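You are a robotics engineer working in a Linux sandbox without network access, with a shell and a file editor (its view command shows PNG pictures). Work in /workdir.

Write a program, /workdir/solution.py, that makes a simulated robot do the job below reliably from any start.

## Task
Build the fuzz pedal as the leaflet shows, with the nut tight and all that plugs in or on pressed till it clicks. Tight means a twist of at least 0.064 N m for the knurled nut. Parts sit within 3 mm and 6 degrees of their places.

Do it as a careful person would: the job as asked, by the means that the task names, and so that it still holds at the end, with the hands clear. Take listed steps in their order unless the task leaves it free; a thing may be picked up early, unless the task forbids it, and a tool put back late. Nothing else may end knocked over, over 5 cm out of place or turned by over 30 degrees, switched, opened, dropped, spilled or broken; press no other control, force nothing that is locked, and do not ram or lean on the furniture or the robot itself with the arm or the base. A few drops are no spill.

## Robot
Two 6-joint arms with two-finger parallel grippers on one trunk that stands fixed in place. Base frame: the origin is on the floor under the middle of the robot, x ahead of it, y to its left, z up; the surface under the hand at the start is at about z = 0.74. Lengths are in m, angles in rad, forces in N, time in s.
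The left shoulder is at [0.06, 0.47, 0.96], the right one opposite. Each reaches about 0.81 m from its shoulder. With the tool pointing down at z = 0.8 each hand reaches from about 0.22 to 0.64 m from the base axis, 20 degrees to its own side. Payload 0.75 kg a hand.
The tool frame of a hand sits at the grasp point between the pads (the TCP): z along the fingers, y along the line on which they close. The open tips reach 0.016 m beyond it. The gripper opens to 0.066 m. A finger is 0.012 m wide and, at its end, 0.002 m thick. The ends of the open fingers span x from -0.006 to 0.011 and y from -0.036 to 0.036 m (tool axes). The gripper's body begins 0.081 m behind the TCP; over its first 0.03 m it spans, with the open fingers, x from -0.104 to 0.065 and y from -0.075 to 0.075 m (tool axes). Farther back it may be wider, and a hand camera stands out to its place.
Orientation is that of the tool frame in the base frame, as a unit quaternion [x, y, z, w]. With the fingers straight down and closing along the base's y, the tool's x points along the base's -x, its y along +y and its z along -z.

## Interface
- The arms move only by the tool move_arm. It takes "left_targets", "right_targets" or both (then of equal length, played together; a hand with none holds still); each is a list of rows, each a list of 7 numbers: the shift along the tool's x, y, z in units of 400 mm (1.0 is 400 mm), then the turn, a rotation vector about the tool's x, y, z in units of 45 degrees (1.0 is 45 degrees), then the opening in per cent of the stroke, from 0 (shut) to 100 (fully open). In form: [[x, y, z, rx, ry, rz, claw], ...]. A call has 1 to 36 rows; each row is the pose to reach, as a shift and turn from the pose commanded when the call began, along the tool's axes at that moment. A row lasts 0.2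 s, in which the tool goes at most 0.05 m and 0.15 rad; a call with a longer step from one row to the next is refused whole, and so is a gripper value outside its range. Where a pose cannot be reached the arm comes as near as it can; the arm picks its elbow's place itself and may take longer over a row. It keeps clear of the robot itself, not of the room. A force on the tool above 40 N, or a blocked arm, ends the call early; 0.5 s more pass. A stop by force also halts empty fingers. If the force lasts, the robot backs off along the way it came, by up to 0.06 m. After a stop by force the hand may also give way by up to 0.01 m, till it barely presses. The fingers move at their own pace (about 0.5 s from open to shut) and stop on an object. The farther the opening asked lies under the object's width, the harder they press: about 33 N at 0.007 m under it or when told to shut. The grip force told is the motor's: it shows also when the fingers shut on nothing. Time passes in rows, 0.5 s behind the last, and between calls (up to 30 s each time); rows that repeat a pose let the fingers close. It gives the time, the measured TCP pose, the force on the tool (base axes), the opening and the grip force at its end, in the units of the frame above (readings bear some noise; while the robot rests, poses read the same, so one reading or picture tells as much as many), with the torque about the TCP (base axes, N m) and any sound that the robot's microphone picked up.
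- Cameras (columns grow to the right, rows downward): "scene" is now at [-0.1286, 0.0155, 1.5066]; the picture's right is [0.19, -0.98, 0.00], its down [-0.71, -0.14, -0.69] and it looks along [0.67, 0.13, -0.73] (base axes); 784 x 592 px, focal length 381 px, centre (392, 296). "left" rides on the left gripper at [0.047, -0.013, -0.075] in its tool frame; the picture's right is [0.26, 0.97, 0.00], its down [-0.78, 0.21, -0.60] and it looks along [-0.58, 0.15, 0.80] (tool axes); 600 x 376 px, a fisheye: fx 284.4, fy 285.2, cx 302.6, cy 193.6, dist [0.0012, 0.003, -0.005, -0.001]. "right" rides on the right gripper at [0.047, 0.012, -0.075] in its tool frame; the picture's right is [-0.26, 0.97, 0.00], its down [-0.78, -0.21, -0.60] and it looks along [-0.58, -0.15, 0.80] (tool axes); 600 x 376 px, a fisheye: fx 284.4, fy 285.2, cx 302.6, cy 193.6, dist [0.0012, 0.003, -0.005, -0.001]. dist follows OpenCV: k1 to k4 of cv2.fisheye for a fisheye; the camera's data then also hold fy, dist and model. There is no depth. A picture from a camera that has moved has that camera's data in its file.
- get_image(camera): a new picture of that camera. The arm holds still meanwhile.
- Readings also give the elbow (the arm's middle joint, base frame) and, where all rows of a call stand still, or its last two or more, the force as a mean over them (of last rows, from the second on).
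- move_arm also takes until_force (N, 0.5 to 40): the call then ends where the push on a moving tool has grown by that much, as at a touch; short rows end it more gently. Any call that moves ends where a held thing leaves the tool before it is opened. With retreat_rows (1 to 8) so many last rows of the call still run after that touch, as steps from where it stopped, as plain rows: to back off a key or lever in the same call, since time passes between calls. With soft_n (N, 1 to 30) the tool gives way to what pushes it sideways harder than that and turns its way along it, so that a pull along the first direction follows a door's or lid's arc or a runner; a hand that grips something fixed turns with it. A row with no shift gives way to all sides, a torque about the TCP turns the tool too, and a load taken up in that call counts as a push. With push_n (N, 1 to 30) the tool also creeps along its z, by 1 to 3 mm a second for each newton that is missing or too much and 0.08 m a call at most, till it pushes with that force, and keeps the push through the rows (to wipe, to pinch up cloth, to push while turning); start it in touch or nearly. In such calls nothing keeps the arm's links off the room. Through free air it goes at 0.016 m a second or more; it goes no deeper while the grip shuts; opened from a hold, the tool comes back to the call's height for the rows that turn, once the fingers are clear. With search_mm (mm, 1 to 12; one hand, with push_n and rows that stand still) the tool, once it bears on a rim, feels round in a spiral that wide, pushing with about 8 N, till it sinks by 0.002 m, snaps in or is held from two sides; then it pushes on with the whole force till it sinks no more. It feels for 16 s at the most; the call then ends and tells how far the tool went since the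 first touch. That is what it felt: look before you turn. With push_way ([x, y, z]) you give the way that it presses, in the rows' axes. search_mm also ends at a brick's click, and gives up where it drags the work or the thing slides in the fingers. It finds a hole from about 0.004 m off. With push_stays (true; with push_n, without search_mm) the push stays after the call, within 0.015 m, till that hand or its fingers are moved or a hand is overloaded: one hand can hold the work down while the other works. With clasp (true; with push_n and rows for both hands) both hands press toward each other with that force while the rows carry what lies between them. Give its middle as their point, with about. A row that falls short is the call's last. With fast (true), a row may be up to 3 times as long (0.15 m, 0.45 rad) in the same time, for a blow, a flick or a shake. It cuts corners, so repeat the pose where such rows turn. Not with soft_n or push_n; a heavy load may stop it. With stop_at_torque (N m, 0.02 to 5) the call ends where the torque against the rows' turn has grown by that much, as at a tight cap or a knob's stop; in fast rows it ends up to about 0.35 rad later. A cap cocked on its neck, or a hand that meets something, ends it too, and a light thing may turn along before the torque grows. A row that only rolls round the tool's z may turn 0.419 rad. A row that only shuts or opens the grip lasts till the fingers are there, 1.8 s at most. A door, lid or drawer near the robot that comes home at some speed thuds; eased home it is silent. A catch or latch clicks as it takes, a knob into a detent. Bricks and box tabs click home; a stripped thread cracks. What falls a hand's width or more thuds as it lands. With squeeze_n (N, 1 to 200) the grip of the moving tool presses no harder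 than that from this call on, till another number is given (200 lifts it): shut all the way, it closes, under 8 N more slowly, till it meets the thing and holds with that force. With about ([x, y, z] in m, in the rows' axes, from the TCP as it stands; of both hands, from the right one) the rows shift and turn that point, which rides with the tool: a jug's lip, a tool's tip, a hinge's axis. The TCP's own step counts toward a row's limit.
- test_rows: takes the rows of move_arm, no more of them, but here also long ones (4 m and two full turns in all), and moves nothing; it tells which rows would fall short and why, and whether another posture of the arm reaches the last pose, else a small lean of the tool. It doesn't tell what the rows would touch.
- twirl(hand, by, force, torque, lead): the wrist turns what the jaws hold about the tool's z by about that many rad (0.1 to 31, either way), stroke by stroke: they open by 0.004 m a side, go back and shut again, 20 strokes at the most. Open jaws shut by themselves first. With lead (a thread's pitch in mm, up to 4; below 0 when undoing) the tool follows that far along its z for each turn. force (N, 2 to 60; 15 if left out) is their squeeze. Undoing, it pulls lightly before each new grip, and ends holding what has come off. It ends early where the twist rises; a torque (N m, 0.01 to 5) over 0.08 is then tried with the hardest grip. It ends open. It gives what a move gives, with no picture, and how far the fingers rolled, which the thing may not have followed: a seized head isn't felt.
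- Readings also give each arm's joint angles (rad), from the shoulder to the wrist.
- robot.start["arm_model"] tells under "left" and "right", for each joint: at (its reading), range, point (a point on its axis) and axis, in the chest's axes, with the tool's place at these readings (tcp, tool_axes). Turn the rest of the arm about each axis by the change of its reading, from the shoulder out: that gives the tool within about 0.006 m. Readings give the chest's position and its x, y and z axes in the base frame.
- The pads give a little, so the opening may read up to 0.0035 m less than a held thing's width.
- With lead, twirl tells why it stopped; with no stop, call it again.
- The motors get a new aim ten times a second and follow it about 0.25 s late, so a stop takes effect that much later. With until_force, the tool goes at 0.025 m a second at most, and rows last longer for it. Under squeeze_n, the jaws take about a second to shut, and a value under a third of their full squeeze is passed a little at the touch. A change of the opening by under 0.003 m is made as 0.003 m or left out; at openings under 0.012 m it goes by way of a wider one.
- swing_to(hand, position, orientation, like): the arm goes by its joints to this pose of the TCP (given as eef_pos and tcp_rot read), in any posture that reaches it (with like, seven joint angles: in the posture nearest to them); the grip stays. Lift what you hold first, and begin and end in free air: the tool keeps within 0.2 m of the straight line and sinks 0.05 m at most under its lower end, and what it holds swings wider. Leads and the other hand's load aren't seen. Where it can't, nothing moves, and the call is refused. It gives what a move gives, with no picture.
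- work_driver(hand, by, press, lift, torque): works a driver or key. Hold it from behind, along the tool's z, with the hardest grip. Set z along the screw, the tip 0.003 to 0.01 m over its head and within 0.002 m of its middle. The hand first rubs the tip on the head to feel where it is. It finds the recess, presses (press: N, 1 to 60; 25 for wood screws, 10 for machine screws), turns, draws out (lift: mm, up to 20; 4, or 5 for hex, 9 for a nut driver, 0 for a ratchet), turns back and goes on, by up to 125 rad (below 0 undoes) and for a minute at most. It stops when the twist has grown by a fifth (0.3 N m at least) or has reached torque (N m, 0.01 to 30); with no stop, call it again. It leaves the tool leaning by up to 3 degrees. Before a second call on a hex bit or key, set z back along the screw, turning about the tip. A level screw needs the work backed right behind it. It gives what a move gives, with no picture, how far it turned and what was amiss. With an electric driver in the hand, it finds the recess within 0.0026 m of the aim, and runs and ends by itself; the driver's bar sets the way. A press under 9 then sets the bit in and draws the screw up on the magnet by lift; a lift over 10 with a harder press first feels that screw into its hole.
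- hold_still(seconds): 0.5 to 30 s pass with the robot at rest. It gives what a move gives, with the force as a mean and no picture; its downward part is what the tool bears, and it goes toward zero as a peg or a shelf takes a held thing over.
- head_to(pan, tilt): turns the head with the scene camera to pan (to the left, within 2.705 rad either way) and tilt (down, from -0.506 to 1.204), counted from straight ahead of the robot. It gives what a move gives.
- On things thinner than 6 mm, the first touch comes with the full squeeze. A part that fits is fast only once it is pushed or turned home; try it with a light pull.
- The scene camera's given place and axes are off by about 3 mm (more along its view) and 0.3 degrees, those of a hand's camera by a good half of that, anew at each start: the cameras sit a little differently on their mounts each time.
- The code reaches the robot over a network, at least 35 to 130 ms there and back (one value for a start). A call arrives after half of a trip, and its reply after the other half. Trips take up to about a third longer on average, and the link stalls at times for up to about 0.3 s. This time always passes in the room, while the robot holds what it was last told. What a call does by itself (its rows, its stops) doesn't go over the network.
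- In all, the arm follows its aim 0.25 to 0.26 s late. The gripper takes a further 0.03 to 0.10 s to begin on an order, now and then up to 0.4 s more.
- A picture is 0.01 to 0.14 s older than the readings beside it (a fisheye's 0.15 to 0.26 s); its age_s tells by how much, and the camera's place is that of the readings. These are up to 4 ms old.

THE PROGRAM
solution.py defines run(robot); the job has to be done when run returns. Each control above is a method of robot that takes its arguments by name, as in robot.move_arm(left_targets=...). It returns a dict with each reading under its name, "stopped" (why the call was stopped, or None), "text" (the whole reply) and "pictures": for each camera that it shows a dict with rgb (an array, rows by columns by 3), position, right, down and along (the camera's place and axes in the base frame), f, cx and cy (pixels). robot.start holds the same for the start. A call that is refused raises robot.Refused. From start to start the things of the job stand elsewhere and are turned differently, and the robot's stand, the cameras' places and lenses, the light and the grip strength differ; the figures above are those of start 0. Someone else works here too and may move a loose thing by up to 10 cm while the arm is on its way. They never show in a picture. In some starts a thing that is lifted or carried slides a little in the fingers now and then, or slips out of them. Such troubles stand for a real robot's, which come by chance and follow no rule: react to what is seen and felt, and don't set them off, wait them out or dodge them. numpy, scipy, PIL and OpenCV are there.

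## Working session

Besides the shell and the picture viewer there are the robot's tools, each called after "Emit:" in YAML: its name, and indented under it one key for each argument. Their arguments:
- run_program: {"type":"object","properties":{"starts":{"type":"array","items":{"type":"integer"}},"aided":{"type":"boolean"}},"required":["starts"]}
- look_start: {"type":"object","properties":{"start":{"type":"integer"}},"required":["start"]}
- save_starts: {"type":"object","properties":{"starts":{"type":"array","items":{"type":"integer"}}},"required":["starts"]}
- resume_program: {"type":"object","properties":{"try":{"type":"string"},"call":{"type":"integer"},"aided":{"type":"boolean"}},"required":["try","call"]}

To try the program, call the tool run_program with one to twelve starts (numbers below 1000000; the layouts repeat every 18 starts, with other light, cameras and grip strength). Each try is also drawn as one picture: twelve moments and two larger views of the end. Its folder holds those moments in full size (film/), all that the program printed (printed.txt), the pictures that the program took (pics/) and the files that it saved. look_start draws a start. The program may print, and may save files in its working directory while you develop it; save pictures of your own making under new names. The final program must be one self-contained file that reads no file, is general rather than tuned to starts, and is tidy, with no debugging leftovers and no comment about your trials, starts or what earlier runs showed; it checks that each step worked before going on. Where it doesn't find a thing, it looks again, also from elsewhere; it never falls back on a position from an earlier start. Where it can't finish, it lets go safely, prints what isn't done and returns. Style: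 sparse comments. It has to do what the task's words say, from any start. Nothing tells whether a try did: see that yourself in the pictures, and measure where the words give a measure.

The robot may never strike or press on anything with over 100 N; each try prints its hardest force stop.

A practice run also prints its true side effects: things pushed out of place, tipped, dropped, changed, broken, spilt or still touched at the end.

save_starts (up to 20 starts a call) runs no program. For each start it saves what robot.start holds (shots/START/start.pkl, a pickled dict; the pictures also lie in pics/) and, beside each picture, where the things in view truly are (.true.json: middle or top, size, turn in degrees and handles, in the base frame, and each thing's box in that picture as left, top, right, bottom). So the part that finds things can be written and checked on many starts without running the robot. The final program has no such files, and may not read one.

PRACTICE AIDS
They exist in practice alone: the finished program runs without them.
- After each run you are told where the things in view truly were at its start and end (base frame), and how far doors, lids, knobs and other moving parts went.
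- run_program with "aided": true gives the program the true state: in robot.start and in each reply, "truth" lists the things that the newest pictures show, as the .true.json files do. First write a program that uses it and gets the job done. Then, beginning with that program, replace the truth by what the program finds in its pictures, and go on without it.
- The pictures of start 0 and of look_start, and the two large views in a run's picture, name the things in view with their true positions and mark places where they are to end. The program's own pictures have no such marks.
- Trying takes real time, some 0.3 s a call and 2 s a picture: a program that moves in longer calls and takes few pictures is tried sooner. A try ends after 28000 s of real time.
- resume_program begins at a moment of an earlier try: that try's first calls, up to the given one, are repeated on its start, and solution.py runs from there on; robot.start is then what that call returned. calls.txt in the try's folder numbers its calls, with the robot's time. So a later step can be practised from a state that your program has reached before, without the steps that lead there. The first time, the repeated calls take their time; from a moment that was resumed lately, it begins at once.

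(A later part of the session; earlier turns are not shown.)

```bash
cd /workdir; cat src/a_geom.py src/b_model.py
```

```text
"""Builds the fuzz pedal with two arms, steering by models of the parts fitted to the camera pictures."""
import itertools

import cv2
import numpy as np
from scipy import ndimage
from scipy.spatial.transform import Rotation

MM = 1e-3
DEG = np.pi / 180
TABLE = 0.74
UP = np.array([0.0, 0.0, 1.0])
HANDS = ("left", "right")


# ---------------------------------------------------------------- geometry

def unit(v):
    v = np.asarray(v, float)
    return v / (np.linalg.norm(v, axis=-1, keepdims=True) + 1e-12)


def rot(v):
    return cv2.Rodrigues(np.array(v, float))[0]


def rotvec(R):
    return Rotation.from_matrix(R).as_rotvec()


def rot_x(a):
    return rot([a, 0, 0])


def rot_y(a):
    return rot([0, a, 0])


def rot_z(a):
    return rot([0, 0, a])


def pose(p=(0, 0, 0), R=np.eye(3)):
    T = np.eye(4)
    T[:3, :3], T[:3, 3] = R, p
    return T


def inv(T):
    return pose(-T[:3, :3].T @ T[:3, 3], T[:3, :3].T)


def apply(T, points):
    return np.asarray(points) @ T[:3, :3].T + T[:3, 3]


def nudge(T, d):
    """T shifted by d[:3] and turned by d[3:] about its own origin, in the parent's axes."""
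    return pose(T[:3, 3] + d[:3], rot(d[3:]) @ T[:3, :3])


def offset(T, ref):
    """The nudge that takes ref to T."""
    return np.r_[T[:3, 3] - ref[:3, 3], rotvec(T[:3, :3] @ ref[:3, :3].T)]


def raised(T, dz):
    return nudge(T, np.array([0, 0, dz, 0, 0, 0]))


def heading(v):
    return np.arctan2(v[1], v[0])


def wrap(a):
    return (a + np.pi) % (2 * np.pi) - np.pi


def angle_between(a, b):
    return np.arccos(np.clip(unit(a) @ unit(b), -1, 1))


# ---------------------------------------------------------------- solid models (mm)

class Prism:
    """A convex solid between two polygons; trust weighs its outline in fits."""

    def __init__(self, low, high, colour, trust=1.0, creases=False):
        n = len(low)
        self.colour, self.trust, self.creases = colour, trust, creases
        self.points = np.vstack([low, high]) * MM
        faces = [[i, (i + 1) % n, (i + 1) % n + n, i + n] for i in range(n)] + [range(n), range(n, 2 * n)]
        self.centre = self.points.mean(0)
        self.radius = np.linalg.norm(self.points - self.centre, axis=1).max()
        planes = []
        for face in faces:
            ring = self.points[list(face)]
            middle = ring.mean(0)
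            normal = unit(np.cross(ring - middle, np.roll(ring, -1, 0) - middle).sum(0) / MM ** 2)
            normal *= np.sign(normal @ (middle - self.centre))
            planes.append([*normal, normal @ middle])
        self.planes = np.array(planes)
        self.edges = np.array([e for i in range(n) for e in (
            (i, (i + 1) % n, i, n), (i + n, (i + 1) % n + n, i, n + 1), (i, i + n, i, (i - 1) % n))])


def box(x, y, z0, z1, wx, wy, colour, **kw):
    ring = np.array([[-1, -1], [1, -1], [1, 1], [-1, 1]]) * [wx / 2, wy / 2] + [x, y]
    return Prism(np.c_[ring, [z0] * 4], np.c_[ring, [z1] * 4], colour, **kw)


def disc(x, y, z0, z1, width, colour, top=None, sides=20, turn=np.eye(3), **kw):
    a = np.arange(sides) * 2 * np.pi / sides
    ring = np.c_[np.cos(a), np.sin(a)] / (1 + np.cos(np.pi / sides))
    return Prism(np.c_[ring * width + [x, y], [z0] * sides] @ turn.T,
                 np.c_[ring * (top or width) + [x, y], [z1] * sides] @ turn.T, colour, **kw)


def frame(x, y, z0, z1, wx, wy, wall, colour, **kw):
    return ([box(x + s * (wx - wall) / 2, y, z0, z1, wall, wy, colour, **kw) for s in (-1, 1)] +
            [box(x, y + s * (wy - wall) / 2, z0, z1, wx - 2 * wall, wall, colour, **kw) for s in (-1, 1)])


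class Model:
    """A set of prisms, packed for ray casting and for sampling its edges."""

    def __init__(self, prisms):
        self.prisms = prisms
        first = np.cumsum([0] + [len(p.points) for p in prisms])
        self.points = np.vstack([p.points for p in prisms])
        self.edges = np.vstack([p.edges[:, :2] + k for p, k in zip(prisms, first)])
        self.normals = np.vstack([p.planes[p.edges[:, 2:], :3] for p in prisms])
        self.owner = np.concatenate([[i] * len(p.edges) for i, p in enumerate(prisms)])
        most = max(len(p.planes) for p in prisms)
        self.planes = np.array([np.resize(p.planes, (most, 4)) for p in prisms])
        self.centres = np.array([p.centre for p in prisms])
        self.radii = np.array([p.radius for p in prisms])
        self.colours = np.array([COLOURS.index(p.colour) for p in prisms])
        self.trust = np.array([p.trust for p in prisms])
        self.creases = np.array([p.creases for p in prisms])
        self.low, self.high = self.points.min(0), self.points.max(0)
        self.centre = (self.low + self.high) / 2
        self.radius = np.linalg.norm(self.points - self.centre, axis=1).max()

    def cast(self, origin, rays):
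        """Depth and prism index (-1: none) of each ray's first hit."""
        depth, index = np.full(len(rays), np.inf), np.full(len(rays), -1)
        to = self.centres - origin
        ray, k = np.nonzero((to ** 2).sum(1) - np.maximum(rays @ to.T, 0) ** 2 < self.radii ** 2)
        if len(ray):
            gap = (self.planes[..., 3] - self.planes[..., :3] @ origin)[k]
            slope = np.einsum("nkj,nj->nk", self.planes[k, :, :3], rays[ray])
            t = gap / np.where(slope == 0, 1e-12, slope)
            enter, leave = np.where(slope < 0, t, 0).max(1), np.where(slope >= 0, t, np.inf).min(1)
            hit = np.nonzero(enter < leave)[0]
            hit = hit[np.argsort(-enter[hit])]
            depth[ray[hit]], index[ray[hit]] = enter[hit], k[hit]
        return depth, index


class Body:
    """A model at a pose."""

    def __init__(self, name, model, T):
        self.name, self.model, self.T = name, model, T

    @property
    def centre(self):
        return apply(self.T, self.model.centre)

    def at(self, T):
        return Body(self.name, self.model, T)


def cast(bodies, origin, rays):
    """Depth, body index and prism index of each ray's first hit."""
    depth, which, prism = np.full(len(rays), np.inf), np.full(len(rays), -1), np.full(len(rays), -1)
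    for i, body in enumerate(bodies):
        to = body.centre - origin
        near = np.nonzero(to @ to - np.maximum(rays @ to, 0) ** 2 < body.model.radius ** 2)[0]
        if len(near):
            d, k = body.model.cast(apply(inv(body.T), origin), rays[near] @ body.T[:3, :3])
            nearer = d < depth[near]
            near = near[nearer]
            depth[near], which[near], prism[near] = d[nearer], i, k[nearer]
    return depth, which, prism
```

```bash
cd /workdir; cat src/d_vision.py src/e_fit.py
```

```text
# ---------------------------------------------------------------- pictures and model fitting

def tint(rgb):
    """Two log colour ratios and the log brightness."""
    c = np.log(np.maximum(rgb, 0) + 8.0)
    return np.stack([c[..., 0] - c[..., 1], (c[..., 0] + c[..., 1]) / 2 - c[..., 2], c.mean(-1)], -1)


TINTS = tint(np.array(list(PALETTE.values()), float))
BARE, FINGER_COLOUR, BLACK = (COLOURS.index(c) for c in ("table", "finger", "black"))


class View:
    """A picture with its camera's pose T; riders are bodies given in the camera's frame."""

    def __init__(self, picture, balance=(1.0, 1.0, 1.0)):
        axes = np.array([picture[k] for k in ("right", "down", "along")], float).T
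        self.T = pose(picture["position"], Rotation.from_matrix(axes).as_matrix())
        self.focal = np.array([picture["f"], picture.get("fy", picture["f"])])
        self.middle = np.array([picture["cx"], picture["cy"]]) + PIXEL_ORIGIN
        self.dist = picture.get("dist")
        self.raw, self.balance = picture["rgb"], np.float32(balance)
        self.size = np.array(self.raw.shape[1::-1])
        self.riders, self.others = [], []

    def bend(self, theta):
        k = self.dist
        return 1 + theta ** 2 * (k[0] + theta ** 2 * (k[1] + theta ** 2 * (k[2] + theta ** 2 * k[3])))

    def project(self, points):
        x = (np.asarray(points) - self.T[:3, 3]) @ self.T[:3, :3]
        if self.dist is None:
            return self.middle + self.focal * x[..., :2] / np.maximum(x[..., 2:], 1e-3)
        r = np.hypot(x[..., 0], x[..., 1])[..., None] + 1e-12
        theta = np.minimum(np.arctan2(r, x[..., 2:]), 1.6)
        return self.middle + self.focal * x[..., :2] / r * theta * self.bend(theta)

    def rays(self, uv):
        x = (np.asarray(uv, float) - self.middle) / self.focal
        if self.dist is None:
            return unit(np.concatenate([x, np.ones_like(x[..., :1])], -1)) @ self.T[:3, :3].T
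        r = theta = np.hypot(x[..., 0], x[..., 1])[..., None] + 1e-12
        for _ in range(3):
            theta = r / self.bend(theta)
        return np.concatenate([x / r * np.sin(theta), np.cos(theta)], -1) @ self.T[:3, :3].T

    def on_level(self, uv, z):
        rays = self.rays(uv)
        return self.T[:3, 3] + rays * (z - self.T[2, 3]) / np.minimum(rays[..., 2:], -1e-3)

    def inside(self, uv, margin=3):
        ok = ((uv > margin) & (uv < self.size - 1 - margin)).all(-1)
        return ok if self.dist is None else ok & (np.linalg.norm(uv - self.middle, axis=-1) < 0.97 * self.focal[0] - margin)

    def sample(self, uv):
        uv = np.float32(uv)
        x0, y0 = np.clip(uv.reshape(-1, 2).min(0) - 3, 0, self.size - 4).astype(int)
        x1, y1 = np.maximum(uv.reshape(-1, 2).max(0) + 4, [x0 + 4, y0 + 4]).astype(int)
        return cv2.remap(np.float32(self.raw[y0:y1, x0:x1]), uv[..., 0] - np.float32(x0), uv[..., 1] - np.float32(y0),
                         cv2.INTER_CUBIC, borderMode=cv2.BORDER_REPLICATE) * self.balance

    def blockers(self):
        return [b.at(self.T @ b.T) for b in self.riders] + self.others

    def colours_at(self, bodies, uv):
        """Depth, body index, prism index and colour index that the models predict at these pixels."""
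        bodies = list(bodies) + self.blockers()
        depth, which, prism = cast(bodies, self.T[:3, 3], self.rays(uv))
        colour = np.full(len(uv), BARE)
        for i in np.unique(which[which >= 0]):
            colour[which == i] = bodies[i].model.colours[prism[which == i]]
        return depth, which, prism, colour


class Outline:
    """Points on the edges of a body that a view can see, with the colours expected on either side."""

    def __init__(self, view, body, scene, spacing=2.5):
        self.view, self.body, model = view, body, body.model
        eye = apply(inv(body.T), view.T[:3, 3])
        facing = np.einsum("efj,ej->ef", model.normals, eye - model.points[model.edges[:, 0]]) > 0
        sharp = (model.normals[:, 0] * model.normals[:, 1]).sum(1) < 0.7
        crease = facing.all(1) & sharp & model.creases[model.owner]
        edge = np.nonzero((facing[:, 0] != facing[:, 1]) | crease)[0]
        ends = view.project(apply(body.T, model.points))[model.edges[edge]]
        length = np.minimum(np.linalg.norm(ends[:, 1] - ends[:, 0], axis=1), 500) + 1e-9
        total = np.cumsum(length)
        along = np.arange(spacing / 2, total[-1], spacing)
        k = np.searchsorted(total, along)
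        edge, share = edge[k], 1 - (total[k] - along) / length[k]
        a, b = model.points[model.edges[edge]].transpose(1, 0, 2)
        points = a + (b - a) * share[:, None]
        world = apply(body.T, points)
        uv = view.project(world)
        normal = unit(view.project(apply(body.T, points + (b - a) * 0.01)) - uv)[:, ::-1] * [1, -1]
        inward = view.project(apply(body.T, points + (model.centres[model.owner[edge]] - points) * 0.01)) - uv
        normal *= -np.sign((normal * inward).sum(1))[:, None]
        keep = np.nonzero(view.inside(uv))[0]
        edge, share, points, world, uv, normal = (v[keep] for v in (edge, share, points, world, uv, normal))
        n = len(uv)
        scene = [body] + [s for s in scene if s.name != body.name]
        depth, which, prism, colour = view.colours_at(scene, np.vstack([uv - 0.4 * normal, uv + 0.9 * normal]))
        range_ = np.linalg.norm(world - view.T[:3, 3], axis=1)
        crease = crease[edge]
        keep = (which[:n] == 0) & (prism[:n] == model.owner[edge]) & (colour[n:] != FINGER_COLOUR)
        keep &= (crease | (colour[:n] != colour[n:])) & ((depth[n:] > range_ * 0.985) | (which[n:] == 0))
        keep &= model.trust[model.owner[edge]] > 0
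        self.edge, self.share, self.points, self.uv, self.normal = (v[keep] for v in (edge, share, points, uv, normal))
        self.inner, self.outer = colour[:n][keep], colour[n:][keep]
        self.trust = model.trust[model.owner[self.edge]] * np.where(crease[keep], 0.5, 1.0)

    def responses(self, reach, shift=0.0):
        """Offsets along the normals, the gradient there, and how well it fits the expected change of colour."""
        t = np.arange(-reach - 1.5, reach + 1.6, 0.5)
        line = (self.uv + shift)[:, None] + t[:, None] * self.normal[:, None]
        side = self.normal[:, None, ::-1] * [0.8, -0.8]
        rgb = self.view.sample(np.vstack([line - side, line, line + side])).reshape(3, *line.shape[:2], 3).mean(0)
        gradient = np.linalg.norm(rgb[:, 4:-2] - rgb[:, 2:-4], axis=-1)
        level = rgb.mean(-1)
        strength = gradient / (20 + (level[:, 6:] + level[:, :-6]) / 2)
        look = tint(rgb) * [1, 1, 0.3]
        change = look[:, :-6] - look[:, 6:]
        expected = (TINTS[self.inner] - TINTS[self.outer]) * [1, 1, 0.3]
        agree = np.einsum("ntc,nc->nt", change, unit(expected)) / (np.linalg.norm(change, axis=-1) + 0.03)
        coloured = np.linalg.norm(expected[:, :2], axis=1) > 0.3
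        dark = (self.inner == BLACK) != (self.outer == BLACK)
        floor = np.where(coloured, 0.0, np.where(dark, 0.3, 0.8))[:, None]
        return t[3:-3], gradient, np.clip(1.4 * agree, floor, 1) * strength ** 2 / (strength ** 2 + 0.1 ** 2)

    def match(self, reach):
        """For each point the offset of the picture's edge, and the match's quality."""
        t, gradient, score = self.responses(reach + 0.5)
        peak = (gradient[:, 1:-1] >= gradient[:, :-2]) & (gradient[:, 1:-1] > gradient[:, 2:])
        merit = peak * score[:, 1:-1] * np.exp(-(t[1:-1] / reach) ** 2) * gradient[:, 1:-1] ** 0.5
        i, k = np.arange(len(merit)), merit.argmax(1) + 1
        a, b, c = gradient[i, k - 1], gradient[i, k], gradient[i, k + 1]
        self.miss = t[k] + np.clip(0.25 * (a - c) / np.minimum(a - 2 * b + c, -1e-6), -0.25, 0.25)
        self.quality = score[i, k] * (merit.max(1) > 0)

    def support(self):
        """The share of the outline that the picture confirms."""
        return (self.trust * self.quality * np.exp(-(self.miss / 0.9) ** 2)).sum() / (self.trust.sum() + 1e-9)

    def slopes(self):
        """World points, and how far each edge point moves along its normal per metre in the world."""
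        world = apply(self.body.T, self.points)
        uv = self.view.project(world)
        moved = self.view.project(world[:, None] + np.eye(3) * 1e-5) - uv[:, None]
        return world, np.einsum("nkc,nc->nk", moved, self.normal) / 1e-5, ((uv - self.uv) * self.normal).sum(1)


class Fit:
    """Moves bodies and cameras until the models' edges lie on the pictures' edges."""

    def __init__(self, scene=()):
        self.scene, self.nodes, self.priors, self.pairs, self.outlines = list(scene), [], [], [], []

    def free(self, node, shift, turn, parent=None, mean=None, axes=np.eye(3)):
        """Lets node move about mean (its pose in parent), with spreads in mm and degrees along axes."""
        if node not in self.nodes:
            self.nodes.append(node)
        if mean is None:
            mean = node.T if parent is None else inv(parent.T) @ node.T
        spread = np.r_[np.ones(3) * shift * MM, np.ones(3) * turn * DEG]
        self.priors.append((node, parent, mean, np.kron(np.eye(2), axes.T) / spread[:, None]))
        return self

    def see(self, views, bodies):
        self.pairs += itertools.product(views, bodies)
        return self

    def trace(self, reach):
        bodies = list({b.name: b for b in self.scene + [b for _, b in self.pairs]}.values())
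        self.outlines = [Outline(view, body, bodies) for view, body in self.pairs]
        self.outlines = [o for o in self.outlines if len(o.uv) >= 6]
        for outline in self.outlines:
            outline.match(reach)

    def columns(self, node):
        return slice(6 * self.nodes.index(node), 6 * self.nodes.index(node) + 6)

    def edge_rows(self, outline, scale):
        world, slope, moved = outline.slopes()
        J = np.zeros((len(world), 6 * len(self.nodes)))
        for node, sign in ((outline.body, 1), (outline.view, -1)):
            if node in self.nodes:
                J[:, self.columns(node)] = sign * np.c_[slope, np.cross(world - node.T[:3, 3], slope)]
        miss = outline.miss - moved
        weight = outline.trust * outline.quality / (1 + (miss / scale) ** 2) ** 2
        weight /= 0.45 ** 2 * (1 + weight.sum() / 200)
        return J, miss, weight

    def prior_rows(self, node, parent, mean, root):
        base = np.eye(4) if parent is None else parent.T
        turn = base[:3, :3].T
        J = np.zeros((6, 6 * len(self.nodes)))
        J[:, self.columns(node)] = np.kron(np.eye(2), turn)
        if parent in self.nodes:
            block = -np.kron(np.eye(2), turn)
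            block[:3, 3:] = turn @ np.cross(np.eye(3), node.T[:3, 3] - base[:3, 3])
            J[:, self.columns(parent)] = block
        return root @ J, -root @ offset(inv(base) @ node.T, mean)

    def normal_equations(self, scale):
        H, g = 0.0, 0.0
        for prior in self.priors:
            J, miss = self.prior_rows(*prior)
            H, g = H + J.T @ J, g + J.T @ miss
        for outline in self.outlines:
            J, miss, weight = self.edge_rows(outline, scale)
            # Blur swells or shrinks a whole outline alike; that must not pass for a change of distance.
            swell, total = J.T @ weight, weight.sum() + 1 / 0.15 ** 2
            H = H + (J.T * weight) @ J - np.outer(swell, swell) / total
            g = g + J.T @ (weight * miss) - swell * (weight @ miss) / total
        return H, g

    def solve(self, reaches=(4, 2.5, 1.5, 1.5)):
        for reach in reaches:
            self.trace(reach)
            for scale in (1.0, 0.7, 0.55):
                self.information, g = self.normal_equations(scale * reach)
                step = np.linalg.solve(self.information, g)
                for node in self.nodes:
                    node.T = nudge(node.T, step[self.columns(node)])
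        self.trace(1.5)
        return self

    def support(self, body=None, view=None):
        chosen = [o for o in self.outlines if body in (None, o.body) and view in (None, o.view)]
        return sum(o.support() * o.trust.sum() for o in chosen) / (sum(o.trust.sum() for o in chosen) + 4)


def best_shift(outlines, reach):
    """The shift in the picture, in pixels, that lays these outlines of one view best on its edges."""
    steps = np.arange(-reach, reach + 0.1)
    shifts = np.stack(np.meshgrid(steps, steps), -1).reshape(-1, 2)
    total, count = np.zeros(len(shifts)), 1e-9
    for outline in outlines:
        t, _, score = outline.responses(1.5 * reach)
        k = np.rint((outline.normal @ shifts.T - t[0]) * 2).astype(int)
        total += outline.trust @ np.take_along_axis(score, k, 1)
        count += outline.trust.sum()
    total = total / count - 0.1 * (shifts ** 2).sum(1) / reach ** 2
    return shifts[total.argmax()]
```

```bash
cd /workdir; cat dev/L.py dev/pm.py dev/shape.py dev/xlib.py
```

```text
import pickle,json,sys,time,os
for f in ['dev/shape.py','src/a_geom.py','src/b_model.py','src/d_vision.py','src/e_fit.py','dev/pm.py']:
    exec(compile(open('/workdir/'+f).read(),f,'exec'))
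np.set_printoptions(precision=2,suppress=True,linewidth=200)
def draw(view,outs,s=3,box_=None,gamma=.8):
    im=cv2.resize((255*(view.raw[:,:,::-1]/255)**gamma).astype('u1'),None,fx=s,fy=s,interpolation=cv2.INTER_CUBIC)
    for o in outs:
        if o.view is not view: continue
        for i,uv in enumerate(o.uv):
            good=o.quality[i]*np.exp(-(o.miss[i]/.9)**2)>.4 if hasattr(o,'miss') else 1
            cv2.circle(im,tuple(((uv+.5)*s*16-8).astype(int)),12,(255,255,0) if good else (255,0,255),-1,cv2.LINE_AA,4)
    if box_ is not None:
        (cx,cy),w,h=box_; M=np.float32([[1,0,w/2-cx*s],[0,1,h/2-cy*s]]); im=cv2.warpAffine(im,M,(w,h))
    return im
def sheet(ims,n,name='m'):
    ims=list(ims)
    while len(ims)%n: ims.append(ims[0]*0)
    cv2.imwrite(f'/workdir/pics/{name}.png',np.vstack([np.hstack(ims[i:i+n]) for i in range(0,len(ims),n)]))
def loadpics(run): return [(l[1],l[2],l[3]) for l in pickle.load(open(f'/workdir/runs/{run}/log.pkl','rb')) if l[0]=='pic']
def toolT(r,h): return pose(r[h+'_eef_pos'],Rotation.from_quat(r[h+'_tcp_rot']).as_matrix())
PAR=dict(
 b_t=3,b_lw=55,b_ll=141,b_lt=5,b_sw=7.2,b_st=10,b_sx=20,b_y1=65.5,b_y2=33.5,b_y3=9,b_y4=-20,b_y5=-27,b_pw=3.2,b_pt=17,b_fx=0,b_fy=-53,b_fw=51,b_fl=30,b_fwall=1.6,b_ft=9,b_cx=27,b_cy=6.5,b_cw=6,b_ct=16,
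 p_t=1.6,p_ft=5.6,p_wall=2,p_px=13.4,p_py=40,p_pw=21,p_by=15.3,p_hx=20,p_hy=15,p_hw=4.4,p_jx=15,p_jy=-9.2,p_jw=23,p_jl=20,p_sy=-38,p_sw=22,p_tx=19,p_ty=-38.3,p_tw=15,p_w=52,p_l=105,
 c_w=60,c_l=146,c_h=30,c_px=13.3,c_py=55,c_by=31,c_sy=-21,c_pw=8.4,c_sw=13,c_jy=8,c_jz=16,c_jw=9,
 a_w=26,a_h=17,a_x0=-22.5,a_x1=13,a_x2=22.5,
 t_w=10,t_h=6,t_cw=8.4,t_ct=14,
 j_l=18,j_w=15,j_h=15,j_nw=9,j_nl=3,j_nz=8,
 o_w=16,o_h=13,o_bw=7,o_bt=20,o_sw=6,o_st=34,
 s_w=17,s_h=14,s_tw=12,s_tt=29,s_nw=7,s_nt=34,s_pw=10,s_pt=41,
 n_w=20,n_h=8,n_i=12.6,w_w=21,w_h=1.6,w_i=12.6,
 k_w=19,k_t=16.5,k_h=16,g_w=21,g_h=14,
)
def build(P):
    globals().update(P)
    M={}
    L=[box(0,0,0,b_t,60,146,'steel',trust=.5),box(0,0,b_t,b_lt,b_lw,b_ll,'lip',trust=.5,creases=True)]
    for x,y in[(s*b_sx,y) for s in(-1,1) for y in(b_y1,b_y2,b_y5)]+[(0,b_y3),(0,b_y4)]: L.append(disc(x,y,b_lt,b_st,b_sw,'brass',sides=6,turn=np.eye(3)))
    for s in(-1,1): L+= [disc(s*b_sx,b_y2,b_st,b_pt,b_pw,'brass',sides=10),box(b_cx,b_fy+s*b_cy,b_lt,b_ct,.8,b_cw,'brass',trust=.5)]
    L+=frame(b_fx,b_fy,b_lt,b_ft,b_fw,b_fl,b_fwall,'black')
    M['base']=L
    L=[box(0,0,0,p_t,p_w,p_l,'board')]
    for c,x,y,wx,wy in[('red',-p_px,p_py,p_pw,p_pw),('yellow',p_px,p_py,p_pw,p_pw),('blue',0,p_by,p_pw,p_pw),('white',-p_jx,p_jy,p_jw,p_jl),('black',p_jx,p_jy,p_jw,p_jl),('purple',0,p_sy,p_sw,p_sw),('gold',-p_tx,p_ty,p_tw,p_tw),('gold',p_tx,p_ty,p_tw,p_tw)]:
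        L+=frame(x,y,p_t,p_ft,wx,wy,p_wall,c)
    L+=[disc(s*p_hx,p_hy,p_t,p_t+.05,p_hw,'hole',sides=12) for s in(-1,1)]
    M['board']=L
    L=[box(0,0,0,c_h,c_w,c_l,'orange',creases=True)]+[disc(x,y,c_h,c_h+.05,w,'hole') for x,y,w in[(-c_px,c_py,c_pw),(c_px,c_py,c_pw),(0,c_by,c_pw),(0,c_sy,c_sw)]]
    L+=[disc(-s*c_jz,c_jy,c_w/2,c_w/2+.05,c_jw,'hole',turn=rot_y(s*np.pi/2)) for s in(-1,1)]
    M['cover']=L
    M['battery']=[box((a_x0+a_x1)/2,0,0,a_h,a_x1-a_x0,a_w,'teal',creases=True),box((a_x2+a_x1)/2,0,0,a_h,a_x2-a_x1,a_w,'cream',creases=True)]
    M['transistor']=[box(0,0,0,t_h,t_w,t_w,'gold',creases=True),disc(0,0,t_h,t_ct,t_cw,'brass',sides=16)]
    for c in('white','black'): M[c+' jack']=[box(0,0,0,j_h,j_l,j_w,c,creases=True),disc(-j_nz,0,j_l/2,j_l/2+j_nl,j_nw,'steel',turn=rot_y(np.pi/2),trust=.4,sides=12)]
    for c in('red','yellow','blue'):
        M[c+' pot']=[box(0,0,0,o_h,o_w,o_w,c,creases=True),disc(0,0,o_h,o_bt,o_bw,'steel',trust=.4,sides=12),disc(0,0,o_bt,o_st,o_sw,'steel',trust=.4,sides=12)]
        M[c+' knob']=[disc(0,0,0,k_h,k_w,c,top=k_t,creases=True)]
    M['switch']=[box(0,0,0,s_h,s_w,s_w,'purple',creases=True),disc(0,0,s_h,s_tt,s_tw,'lip',trust=.4),disc(0,0,s_tt,s_nt,s_nw,'steel',trust=.4),disc(0,0,s_nt,s_pt,s_pw,'steel',trust=.4)]
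    M['nut']=[disc(0,0,0,n_h,n_w,'black'),disc(0,0,n_h,n_h+.05,n_i,'hole')]
    M['washer']=[disc(0,0,0,w_h,w_w,'white'),disc(0,0,w_h,w_h+.05,w_i,'hole')]
    M['cap']=[disc(0,0,0,g_h,g_w,'green',creases=True)]
    return {k:Model(v) for k,v in M.items()}
def finger(s,col='finger'):
    q=lambda x0,x1,y0,y1,z:np.array([[x0,s*y0,z],[x1,s*y0,z],[x1,s*y1,z],[x0,s*y1,z]])
    a=np.arange(12)*np.pi/6; ring=np.c_[19.5+10*np.cos(a),0*a,-53+10*np.sin(a)]
    return Model([Prism(q(-1.7,8.2,-.1,1.45,16.6),q(-23,20.2,5.8,28,-43.5),col),Prism(ring+[0,s*6,0],ring+[0,s*25,0],col,trust=0),box(3,s*17,-90,-43,46,22,col,trust=0)])
FING={s:finger(s) for s in(-1,1)}
def truthT(t,M):
    n=t['name'].replace('pedal ','').replace('circuit ','').replace(' socket','').replace('potentiometer','pot').replace('foot ','').replace('switch washer','washer').replace('knurled ','')
    if n not in M: n='cap'
    y=t['yaw']*DEG+(np.pi if n=='white jack' else 0)
    R=rot_z(y)@rot_y(t['tilt']*DEG)
    m=M[n]; T=pose(np.array(t['centre'])-R@m.centre,R)
    if t['tilt']==0: T[2,3]=t['foot_top_z'][0]
    return n,T
import numpy as np
PIXEL_ORIGIN=-0.5
PALETTE = {"table": (130, 130, 130), "finger": (28, 26, 24), "black": (38, 38, 40), "white": (200, 197, 188),
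           "steel": (140, 138, 136), "hole": (60,60,60), "lip": (120,118,116), "red": (160, 38, 35), "yellow": (180, 140, 35), "blue": (45, 75, 155),
           "purple": (95, 55, 135), "green": (35, 140, 60), "board": (45, 100, 58), "gold": (165, 122, 55),
           "brass": (160, 115, 35), "orange": (205, 100, 35), "teal": (25, 85, 120), "cream": (175, 165, 140),
           "wood": (165, 125, 80)}
COLOURS=list(PALETTE)
import numpy as np, cv2, pickle, time
from scipy.spatial.transform import Rotation as Rot
def rv(v): return Rot.from_rotvec(v).as_matrix()
def logR(R): return Rot.from_matrix(R).as_rotvec()
def unit(v): v=np.asarray(v,float); return v/np.linalg.norm(v)
DOWN=np.diag([-1.,1,-1])
def Rz(a): return rv([0,0,a])
def Ry(a): return rv([0,a,0])
def Rx(a): return rv([a,0,0])
D=np.pi/180
class X:
    def __init__(s,robot):
        s.r=robot; s.last=robot.start; s.log=[]; s.n=0
        s.grip={h:100. for h in('left','right')}
        s.cmd={h:s.pose(h) for h in('left','right')}
    def pose(s,h):
        return np.array(s.last[h+'_eef_pos'],float),Rot.from_quat(s.last[h+'_tcp_rot']).as_matrix()
    def call(s,name,**k):
        out=getattr(s.r,name)(**k)
        s.last={**s.last,**out}
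        s.log.append((name,k,{a:b for a,b in out.items() if a!='pictures'},{h:s.cmd[h] for h in s.cmd}))
        return out
    def move(s,h,p,R,grip=None,v=0.04,w=0.13,hold=0,**k):
        if grip is not None: s.grip[h]=grip
        out=None
        while True:
            p0,R0=s.cmd[h]
            d=R0.T@(np.asarray(p)-p0); r=logR(R0.T@R)
            n=max(1,int(np.ceil(max(np.linalg.norm(d)/v,np.linalg.norm(r)/w))))
            m=min(n,30)
            rows=[[*(d*i/n/0.4),*(r*i/n/(np.pi/4)),s.grip[h]] for i in range(1,m+1)]
            rows+=[rows[-1]]*hold
            s.cmd[h]=(p0+R0@d*m/n,R0@rv(r*m/n))
            out=s.call('move_arm',**{h+'_targets':[[float(a) for a in x] for x in rows]},**k)
            if m==n or out['stopped']: return out
    def pic(s,c):
        out=s.call('get_image',camera=c)
        p=out['pictures'][c]
        s.log.append(('pic',c,p,{a:b for a,b in s.last.items() if a!='pictures'}))
        return p
    def save(s,name='log.pkl'): pickle.dump(s.log,open(name,'wb'))
    def rep(s,h,tag=''):
        p,R=s.pose(h); c,C=s.cmd[h]
        print(tag,h,'p',p.round(4),'err mm',((p-c)*1000).round(1),'rot',(logR(R@C.T)/D).round(2),'F',s.last[h+'_ft_force'],'gap',s.last[h+'_finger_gap'],'q',s.last[h+'_joint angles'],s.last['stopped'])
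SIDE={'left':-1.,'right':1.}
TL=np.array([[0,0,1.],[0,1,0],[-1,0,0]])
QLO=np.array([-3.054,-1.815,0.035,-3.054,-1.8326,-3.054]); QHI=np.array([3.054,1.2217,3.1067,3.054,2.199,3.054])
L1=np.hypot(.06,.3); A1=np.arctan2(.06,.3)
def shoulder(h): return np.array([0.06,-0.47*SIDE[h],0.96])
def fk(h,q):
    s=SIDE[h]; R=Rz(s*q[0])@Ry(q[1]); p=shoulder(h)+R@[.06,0,.3]
    R=R@Ry(q[2]-np.pi/2); p=p+R@[.3,0,0]
    R=R@Rx(s*q[3])@Ry(q[4])@Rx(s*q[5])
    return p+R@[.1997,0,0],R@TL
def ik(h,p,R,ref=None):
    s=SIDE[h]; w=p-R[:,2]*.1997-shoulder(h); r=np.hypot(w[0],w[1]); d=np.linalg.norm(w)
    if d>L1+.3-1e-5: return None
    hd=np.arctan2(w[1],w[0])
    q1=np.arctan2(r,w[2])-np.arccos((L1**2+d*d-.09)/(2*L1*d))-A1
    q2=np.arccos((d*d-L1**2-.09)/(2*L1*.3))+A1
    M=(Rz(hd)@Ry(q1+q2-np.pi/2)).T@R@TL.T
    out=[]
    for g in(1,-1):
        b=g*np.arccos(np.clip(M[0,0],-1,1)); a=np.arctan2(g*M[1,0],-g*M[2,0]); c=np.arctan2(g*M[0,1],g*M[0,2])
        out.append(np.array([s*hd,q1,q2,s*a,b,s*c]))
    if ref is None: return out[0]
    return min(out,key=lambda q:np.abs(q-ref).sum())
def ok(q,m=0.03): return q is not None and (q>QLO+m).all() and (q<QHI-m).all() and q[2]>0.35
def q6(r,h): return np.array(r[h+'_joint angles'])[[0,1,3,4,5,6]]
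CAMP={'left':np.array([0.047,-0.013,-0.075]),'right':np.array([0.047,0.012,-0.075])}
def camR(h):
    s=1 if h=='left' else -1
    r=unit([0.26*s,0.97,0]); a=unit([-0.58,0.15*s,0.8]); return np.array([r,np.cross(a,r),a]).T
HULL=np.array([[x,y,z] for x in(-.006,.011) for y in(-.037,.037) for z in(.016,)]+[[x,y,z] for x in(-.035,.035) for y in(-.075,.075) for z in(-.081,-.11)]+[[-.104,y,z] for y in(-.025,.025) for z in(-.081,-.12)]+[[.065,y,z] for y in(-.03,.03) for z in(-.07,-.1)])
def jmove(x,h,q,grip=None,v=0.04,w=0.13,hold=0):
    if grip is not None: x.grip[h]=grip
    q0=ik(h,*x.cmd[h],ref=q6(x.last,h))
    P=[fk(h,q0+(q-q0)*t) for t in np.linspace(0,1,21)]
    dl=max(np.linalg.norm(P[i+1][0]-P[i][0]) for i in range(20))*20; da=max(np.linalg.norm(logR(P[i][1].T@P[i+1][1])) for i in range(20))*20
    n=max(1,int(np.ceil(max(dl/v,da/w))))
    P=[fk(h,q0+(q-q0)*(i+1)/n) for i in range(n)]
    P+=[P[-1]]*hold
    for i in range(0,len(P),18):
        p0,R0=x.cmd[h]; C=P[i:i+18]
        rows=[[*map(float,R0.T@(p-p0)/.4),*map(float,logR(R0.T@R)/(np.pi/4)),x.grip[h]] for p,R in C]
        x.cmd[h]=C[-1]
        out=x.call('move_arm',**{h+'_targets':rows})
        if out['stopped'] or 'out of reach' in out['text']: print('!!',out['stopped'],[l for l in out['text'].split('\n') if 'reach' in l])
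    return out
def viewq(h,P,a0,dist,qn,floor=0.78,plane=None,wq=0.05):
    rng=np.random.default_rng(0); best=None
    for i in range(1500):
        a=unit(a0+rng.normal(size=3)*rng.choice([0.05,0.2,0.4]))
        r=unit(np.cross(rng.normal(size=3),a)); R=np.array([r,np.cross(a,r),a]).T@camR(h).T
        p=P-a*dist-R@CAMP[h]
        H=p+HULL@R.T
        if H[:,2].min()<floor: continue
        if plane is not None and ((H-plane[0])@plane[1]).min()<0.025: continue
        q=ik(h,p,R)
        if not ok(q) or q[4]<0.25 or abs(q[3])>1.5: continue
        c=np.linalg.norm(a-a0)+wq*np.abs(q-qn).sum()
        if best is None or c<best[0]: best=(c,q)
    return None if best is None else best[1]
def goto(x,h,q,zs=0.88):
    q0=ik(h,*x.cmd[h],ref=q6(x.last,h))
    low=min((lambda p,R:(p+HULL@R.T)[:,2].min())(*fk(h,q0+(q-q0)*t)) for t in np.linspace(0,1,21))
    ends=min((lambda p,R:(p+HULL@R.T)[:,2].min())(*fk(h,k)) for k in(q0,q))
    if low<min(ends-0.003,0.82) or np.abs(q-q0)[3:].max()>0.8:
        u=np.array([0,-0.25,0.1,0,0,0])
        jmove(x,h,q0+u); jmove(x,h,q+u)
    jmove(x,h,q,hold=1)
```

```bash
cd /workdir; ls start0 start0/pics shots/0 shots/0/pics; cat shots/0/pics/*scene*.true.json | head -c 5000; echo; cat dev/e5.py; cat dev/rect.py; python3 - <<'E'
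import pickle
d=pickle.load(open('dev/cal1.pkl','rb')) if False else None
E
```

```text
shots/0:
pics
start.pkl

shots/0/pics:
000_left.json
000_left.png
000_left.true.json
000_right.json
000_right.png
000_right.true.json
000_scene.json
000_scene.png
000_scene.true.json

start0:
pics

start0/pics:
000_left.json
000_left.png
000_right.json
000_right.png
000_scene.json
000_scene.png
{"time_s": 0.0, "things": [{"name": "pedal base", "centre": [0.441, 0.007, 0.75], "size": [0.06, 0.146, 0.02], "yaw": -79.0, "tilt": 0, "foot_top_z": [0.74, 0.76], "box": [428, 322, 458, 372]}, {"name": "pedal cover", "centre": [0.431, -0.1, 0.755], "size": [0.06, 0.146, 0.03], "yaw": -86.0, "tilt": 0, "foot_top_z": [0.74, 0.77], "box": [473, 324, 503, 385]}, {"name": "switch washer", "centre": [0.564, -0.158, 0.754], "size": [0.022, 0.021, 0.002], "yaw": -86.0, "tilt": 0, "foot_top_z": [0.753, 0.755], "box": [506, 312, 515, 319]}, {"name": "circuit board", "centre": [0.467, 0.1, 0.756], "size": [0.052, 0.105, 0.006], "yaw": -98.0, "tilt": 0, "foot_top_z": [0.753, 0.759], "box": [390, 312, 422, 348]}, {"name": "pedal battery", "centre": [0.597, 0.282, 0.748], "size": [0.048, 0.026, 0.017], "yaw": -66.0, "tilt": 0, "foot_top_z": [0.74, 0.757], "box": [344, 279, 359, 291]}, {"name": "transistor", "centre": [0.553, 0.138, 0.745], "size": [0.01, 0.01, 0.014], "yaw": -74.0, "tilt": 93, "foot_top_z": [0.74, 0.75]}, {"name": "transistor", "centre": [0.325, 0.175, 0.745], "size": [0.01, 0.01, 0.014], "yaw": 33.0, "tilt": 93, "foot_top_z": [0.74, 0.75], "box": [361, 371, 367, 378]}, {"name": "white jack socket", "centre": [0.444, 0.162, 0.747], "size": [0.021, 0.015, 0.015], "yaw": -116.0, "tilt": 0, "foot_top_z": [0.74, 0.755], "box": [376, 329, 386, 339]}, {"name": "black jack socket", "centre": [0.609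, 0.182, 0.747], "size": [0.021, 0.015, 0.015], "yaw": -76.0, "tilt": 0, "foot_top_z": [0.74, 0.755]}, {"name": "red potentiometer", "centre": [0.49, 0.297, 0.748], "size": [0.016, 0.016, 0.034], "yaw": 168.0, "tilt": 90, "foot_top_z": [0.74, 0.756], "box": [330, 306, 340, 318]}, {"name": "yellow potentiometer", "centre": [0.601, 0.013, 0.748], "size": [0.016, 0.016, 0.034], "yaw": -77.0, "tilt": 90, "foot_top_z": [0.74, 0.756], "box": [439, 293, 452, 302]}, {"name": "blue potentiometer", "centre": [0.442, 0.202, 0.748], "size": [0.016, 0.016, 0.034], "yaw": 172.0, "tilt": 90, "foot_top_z": [0.74, 0.756], "box": [361, 325, 370, 338]}, {"name": "foot switch", "centre": [0.288, 0.092, 0.748], "size": [0.017, 0.017, 0.041], "yaw": 58.0, "tilt": 98, "foot_top_z": [0.736, 0.759], "box": [388, 387, 406, 404]}, {"name": "knurled nut", "centre": [0.436, -0.19, 0.744], "size": [0.021, 0.02, 0.008], "yaw": -104.0, "tilt": 0, "foot_top_z": [0.74, 0.748], "box": [520, 355, 530, 365]}, {"name": "red knob", "centre": [0.567, -0.034, 0.748], "size": [0.019, 0.019, 0.016], "yaw": 116.0, "tilt": 0, "foot_top_z": [0.74, 0.756], "box": [459, 305, 466, 314]}, {"name": "yellow knob", "centre": [0.386, -0.247, 0.748], "size": [0.019, 0.019, 0.016], "yaw": 43.0, "tilt": 0, "foot_top_z": [0.74, 0.756], "box": [547, 376, 557, 387]}]}
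def setq(x,h,qs,**k):
    p0,R0=x.cmd[h]; rows=[]
    for q in qs:
        p,R=fk(h,q); rows.append([*map(float,R0.T@(p-p0)/.4),*map(float,logR(R0.T@R)/(np.pi/4)),x.grip[h]])
    x.cmd[h]=(p,R)
    return x.call('move_arm',**{h+'_targets':rows},**k)
def run(robot):
    x=X(robot); h='left'
    p0=np.array([.35,.03,.815]); q0=ik(h,p0,DOWN)
    goto(x,h,q0)
    o=robot.test_rows(left_targets=[[0,0,0,0,0,0,100]]); print(o.keys())
    for i in range(12): x.call('hold_still',seconds=0.5)
    for i in range(20): setq(x,h,[q0])
    for i in range(10): setq(x,h,[q0]*4)
    for j in (4,3):
        for v in list(range(0,30))+list(range(30,0,-1)):
            q=q0.copy(); q[j]+=v/1000; setq(x,h,[q])
    for v in list(range(0,30))+list(range(30,0,-1)):
        setq(x,h,[ik(h,p0-[0,0,v/1000],DOWN)])
    for i in range(12):
        setq(x,h,[ik(h,p0+[0,0,v/1000],DOWN) for v in (10,20,20)])
        setq(x,h,[ik(h,p0+[0,0,v/1000],DOWN) for v in (15,10,5,0)])
        setq(x,h,[ik(h,p0+[0,0,v/1000],DOWN) for v in (-1,-2,-3,-4,-5)])
        x.call('hold_still',seconds=1)
    x.save()
import sys; sys.path.insert(0,'/workdir/dev')
from xlib import *
def proj(c,P,R=None,p=None):
    R=np.array([c['right'],c['down'],c['along']]).T if R is None else R
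    p=c['position'] if p is None else p
    X=(P-p)@R
    if 'dist' in c:
        r=np.hypot(X[...,0],X[...,1])+1e-12; t=np.arctan2(r,X[...,2]); k=c['dist']
        s=t*(1+k[0]*t**2+k[1]*t**4+k[2]*t**6+k[3]*t**8)/r
    else: s=1/X[...,2]
    return np.stack([c['cx']+c['f']*s*X[...,0],c['cy']+c.get('fy',c['f'])*s*X[...,1]],-1)
def rect(c,o,yaw,w,h,s=5,R=None,p=None):
    xs=(np.arange(w*s)+.5)/s-w/2; ys=h/2-(np.arange(h*s)+.5)/s
    G=np.stack([*np.meshgrid(xs,ys),np.zeros((h*s,w*s))],-1)/1000@Rz(yaw*D).T+o
    uv=proj(c,G,R,p).astype(np.float32)
    im=cv2.remap(c['rgb'][:,:,::-1],uv[...,0],uv[...,1],cv2.INTER_CUBIC)
    for x in range(-w//20*10,w//2+1,10):
        for y in range(-h//20*10,h//2+1,10):
            cv2.circle(im,(int((x+w/2)*s),int((h/2-y)*s)),3 if x==y==0 else 1,(255,0,255),-1)
    return im
def pics(run): return [l[2] for l in pickle.load(open(f'/workdir/runs/{run}/log.pkl','rb')) if l[0]=='pic']
```

View /workdir/start0/pics/000_scene.png

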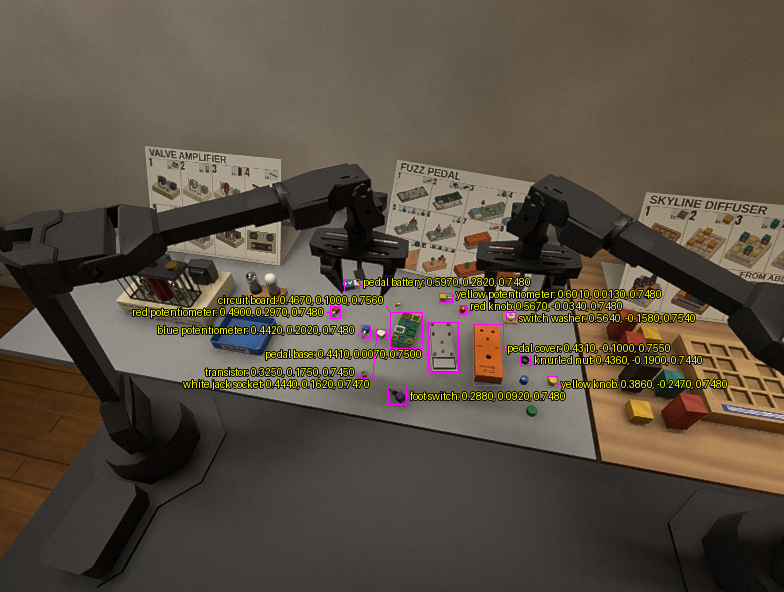

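```bash
cd /workdir; ls runs/002_start0/pics runs/003_start0/pics | head -80; cat dev/e1.py dev/e2.py dev/e3.py; python3 - <<'E'
import sys; sys.path.insert(0,'dev')
from L import *
b=pickle.load(open('dev/cal1.pkl','rb'))
print(type(b),len(b))
for x in b:
    if isinstance(x,dict) and 'b_t' in x: print({k:round(v,2) for k,v in x.items()})
E
```

```text
runs/002_start0/pics:
000_left.json
000_left.png
000_right.json
000_right.png
000_scene.json
000_scene.png
002_left.json
002_left.png
004_left.json
004_left.png
006_left.json
006_left.png
009_left.json
009_left.png
011_left.json
011_left.png
013_left.json
013_left.png
017_right.json
017_right.png
019_right.json
019_right.png
021_right.json
021_right.png
024_right.json
024_right.png
026_right.json
026_right.png
028_right.json
028_right.png

runs/003_start0/pics:
000_left.json
000_left.png
000_right.json
000_right.png
000_scene.json
000_scene.png
002_left.json
002_left.png
004_left.json
004_left.png
007_left.json
007_left.png
009_left.json
009_left.png
012_left.json
012_left.png
017_left.json
017_left.png
027_left.json
027_left.png
030_left.json
030_left.png
040_right.json
040_right.png
042_right.json
042_right.png
045_right.json
045_right.png
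047_right.json
047_right.png
049_right.json
049_right.png
054_right.json
054_right.png
058_right.json
058_right.png
063_right.json
063_right.png
065_right.json
065_right.png
CAMP={'left':np.array([0.047,-0.013,-0.075]),'right':np.array([0.047,0.012,-0.075])}
def camR(h):
    s=1 if h=='left' else -1
    r=unit([0.26*s,0.97,0]); a=unit([-0.58,0.15*s,0.8]); return np.array([r,np.cross(a,r),a]).T
def run(robot):
    x=X(robot)
    o=np.array([0.70,0.22,0.74]); e=np.array([0.632,-0.189,0.74])
    u=unit(e-o); back=np.cross([0,0,1],u); up=np.array([0,0,1])*np.cos(20*D)+back*np.sin(20*D)
    n=np.cross(u,up)
    print(u,up,n)
    for h,cols in(('left',(0,1)),('right',(2,3))):
        home=x.cmd[h]
        for row in (0,1,2):
            for c in cols:
                P=o+u*(0.055+0.1*c)+up*(0.24-0.095*row)
                a=unit(-n+np.array([0,0,-0.15]))
                r=unit(np.cross([0,0,1],a)); Rc=np.array([r,np.cross(a,r),a]).T
                R=Rc@camR(h).T
                p=P-a*0.15-R@CAMP[h]
                x.move(h,p,R); x.rep(h,f'{row}{c}')
                x.pic(h)
        x.move(h,*home)
    x.save()
def run(robot):
    x=X(robot)
    o=np.array([0.70,0.22,0.74]); e=np.array([0.632,-0.189,0.74])
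    u=unit(e-o); back=np.cross([0,0,1],u); up=np.array([0,0,1])*np.cos(20*D)+back*np.sin(20*D)
    n=np.cross(u,up)
    T={'left':[(.467,.1,.756),(.597,.282,.748),(.444,.18,.747),(.49,.297,.748),(.325,.175,.745),(.288,.092,.748),(.41,.007,.745)],
       'right':[(.441,.007,.745),(.431,-.1,.765),(.564,-.158,.754),(.436,-.19,.744),(.386,-.247,.748),(.30,-.19,.748)]}
    for h in('left','right'):
        home=ik(h,*x.cmd[h])
        for P in T[h]:
            P=np.array(P); out=unit((P-shoulder(h))*[1,1,0])
            for a in (np.array([0,0,-1.]),unit(Rz(1.2)@out+[0,0,-1]),unit(Rz(-1.2)@out+[0,0,-1]),unit(out+[0,0,-.7])):
                for dist in(0.135,0.145,0.16,0.18):
                    q=viewq(h,P,a,dist,q6(x.last,h),0.778,(o,n),wq=0.02)
                    if q is not None: break
                if q is None: print('none',P,a); continue
                goto(x,h,q); c=x.pic(h); c['P']=P
        goto(x,h,home)
    x.save()
def run(robot):
    x=X(robot)
    # fingers at several openings
    ql=ik('left',np.array([.33,.14,.86]),DOWN@Rz(0)); qr=ik('right',np.array([.33,-.16,.86]),DOWN)
    goto(x,'left',ql); goto(x,'right',qr)
    for g in (100,75,50,25,12,0,100):
        x.grip={'left':float(g),'right':float(g)}
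        row=[[0,0,0,0,0,0,float(g)]]*2
        o=x.call('move_arm',left_targets=row,right_targets=row)
        print(g,o['left_finger_gap'],o['right_finger_gap'],o['left_grip_force'],o['time_s'])
        x.pic('left'); x.pic('right')
    # right camera looks at left gripper
    P=np.array([.33,.14,.90])
    q=viewq('right',P,np.array([0,1.,0]),0.26,qr,0.80); goto(x,'right',q)
    for yaw in (0,-45,-90,-135,45,90):
        jmove(x,'left',ik('left',np.array([.33,.14,.86]),Rz(yaw*D)@DOWN)); x.pic('right')
    goto(x,'right',qr); goto(x,'left',ql)
    # small steps
    h='right'; p0=np.array([.36,-.1,.84]); x.move(h,p0,DOWN,hold=2)
    rng=np.random.default_rng(0)
    for ax in range(6):
        for v in [1,2,3,4,5,6,8,10,9,8,7,6,5,4,3,2,0,-2,-4,-6,-10,-9,-8,-7,-6,-4,-2,0]:
            d=np.zeros(6); d[ax]=v
            x.move(h,p0+d[:3]/1000,rv(d[3:]*D*.5)@DOWN)
    for i in range(60):
        d=rng.normal(size=6)*rng.choice([1,3,10])
        x.move(h,p0+d[:3]/1000,rv(d[3:]*D*.5)@DOWN)
        if i%10==0: x.call('hold_still',seconds=1.0)
    x.save()
<class 'tuple'> 3
{'b_t': np.float64(0.41), 'b_lw': np.float64(53.7), 'b_ll': np.float64(137.27), 'b_lt': np.float64(3.79), 'b_sw': np.float64(7.19), 'b_st': np.float64(9.95), 'b_sx': np.float64(20.08), 'b_y1': np.float64(61.21), 'b_y2': np.float64(30.03), 'b_y3': np.float64(5.97), 'b_y4': np.float64(-22.2), 'b_y5': np.float64(-30.16), 'b_pw': np.float64(4.04), 'b_pt': np.float64(14.83), 'b_fx': np.float64(0.0), 'b_fy': np.float64(-54.81), 'b_fw': np.float64(52.63), 'b_fl': np.float64(30.52), 'b_fwall': np.float64(1.65), 'b_ft': np.float64(8.25), 'b_cx': np.float64(24.95), 'b_cy': np.float64(6.4), 'b_cw': np.float64(5.89), 'b_ct': np.float64(15.68), 'p_t': np.float64(1.97), 'p_ft': np.float64(5.83), 'p_wall': np.float64(1.95),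 'p_px': np.float64(13.54), 'p_py': np.float64(38.7), 'p_pw': np.float64(20.84), 'p_by': np.float64(14.59), 'p_hx': np.float64(20.07), 'p_hy': np.float64(14.61), 'p_hw': np.float64(4.53), 'p_jx': np.float64(14.51), 'p_jy': np.float64(-9.44), 'p_jw': np.float64(22.85), 'p_jl': np.float64(19.8), 'p_sy': np.float64(-37.6), 'p_sw': np.float64(21.87), 'p_tx': np.float64(18.55), 'p_ty': np.float64(-37.6), 'p_tw': np.float64(14.76), 'p_w': np.float64(51.93), 'p_l': np.float64(105.1), 'c_w': 60, 'c_l': 146, 'c_h': np.float64(30.3), 'c_px': np.float64(14.12), 'c_py': np.float64(53.32), 'c_by': np.float64(28.89), 'c_sy': np.float64(-23.02), 'c_pw': np.float64(6.87), 'c_sw': np.float64(11.61), 'c_jy': np.float64(8.12), 'c_jz': np.float64(23.05), 'c_jw': np.float64(3.88), 'a_w': np.float64(25.96), 'a_h': np.float64(15.54), 'a_x0': np.float64(-22.58), 'a_x1': np.float64(12.81), 'a_x2': np.float64(22.51), 't_w': np.float64(9.92), 't_h': np.float64(5.56), 't_cw': np.float64(8.81), 't_ct': np.float64(13.16), 'j_l': np.float64(18.16), 'j_w': np.float64(15.12), 'j_h': np.float64(13.98), 'j_nw': np.float64(6.14), 'j_nl': np.float64(0.28), 'j_nz': np.float64(5.79), 'o_w': np.float64(15.96), 'o_h': np.float64(13.71), 'o_bw': np.float64(7.38), 'o_bt': np.float64(19.2), 'o_sw': np.float64(6.67), 'o_st': np.float64(32.73), 's_w': np.float64(17.02), 's_h': np.float64(14.58), 's_tw': np.float64(11.21), 's_tt': np.float64(27.84), 's_nw': np.float64(2.44), 's_nt': np.float64(34.49), 's_pw': np.float64(8.74), 's_pt': np.float64(39.56), 'n_w': np.float64(20.66), 'n_h': np.float64(8.28), 'n_i': np.float64(12.42), 'w_w': np.float64(22.07), 'w_h': np.float64(0.14), 'w_i': np.float64(12.53), 'k_w': np.float64(18.36), 'k_t': np.float64(16.84), 'k_h': np.float64(14.86), 'g_w': np.float64(20.2), 'g_h': np.float64(11.82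)}
```

```bash
cd /workdir; python3 - <<'E'
import cv2,numpy as np
ims=[cv2.imread(f'runs/002_start0/pics/{n}.png') for n in ('011_left','013_left','026_right','028_right')]
ims=[cv2.resize(i[:,60:540],None,fx=1.8,fy=1.8,interpolation=cv2.INTER_CUBIC) for i in ims]
cv2.imwrite('pics/m.png',np.vstack([np.hstack(ims[:2]),np.hstack(ims[2:])]))
E
```

```text
(no output)
```

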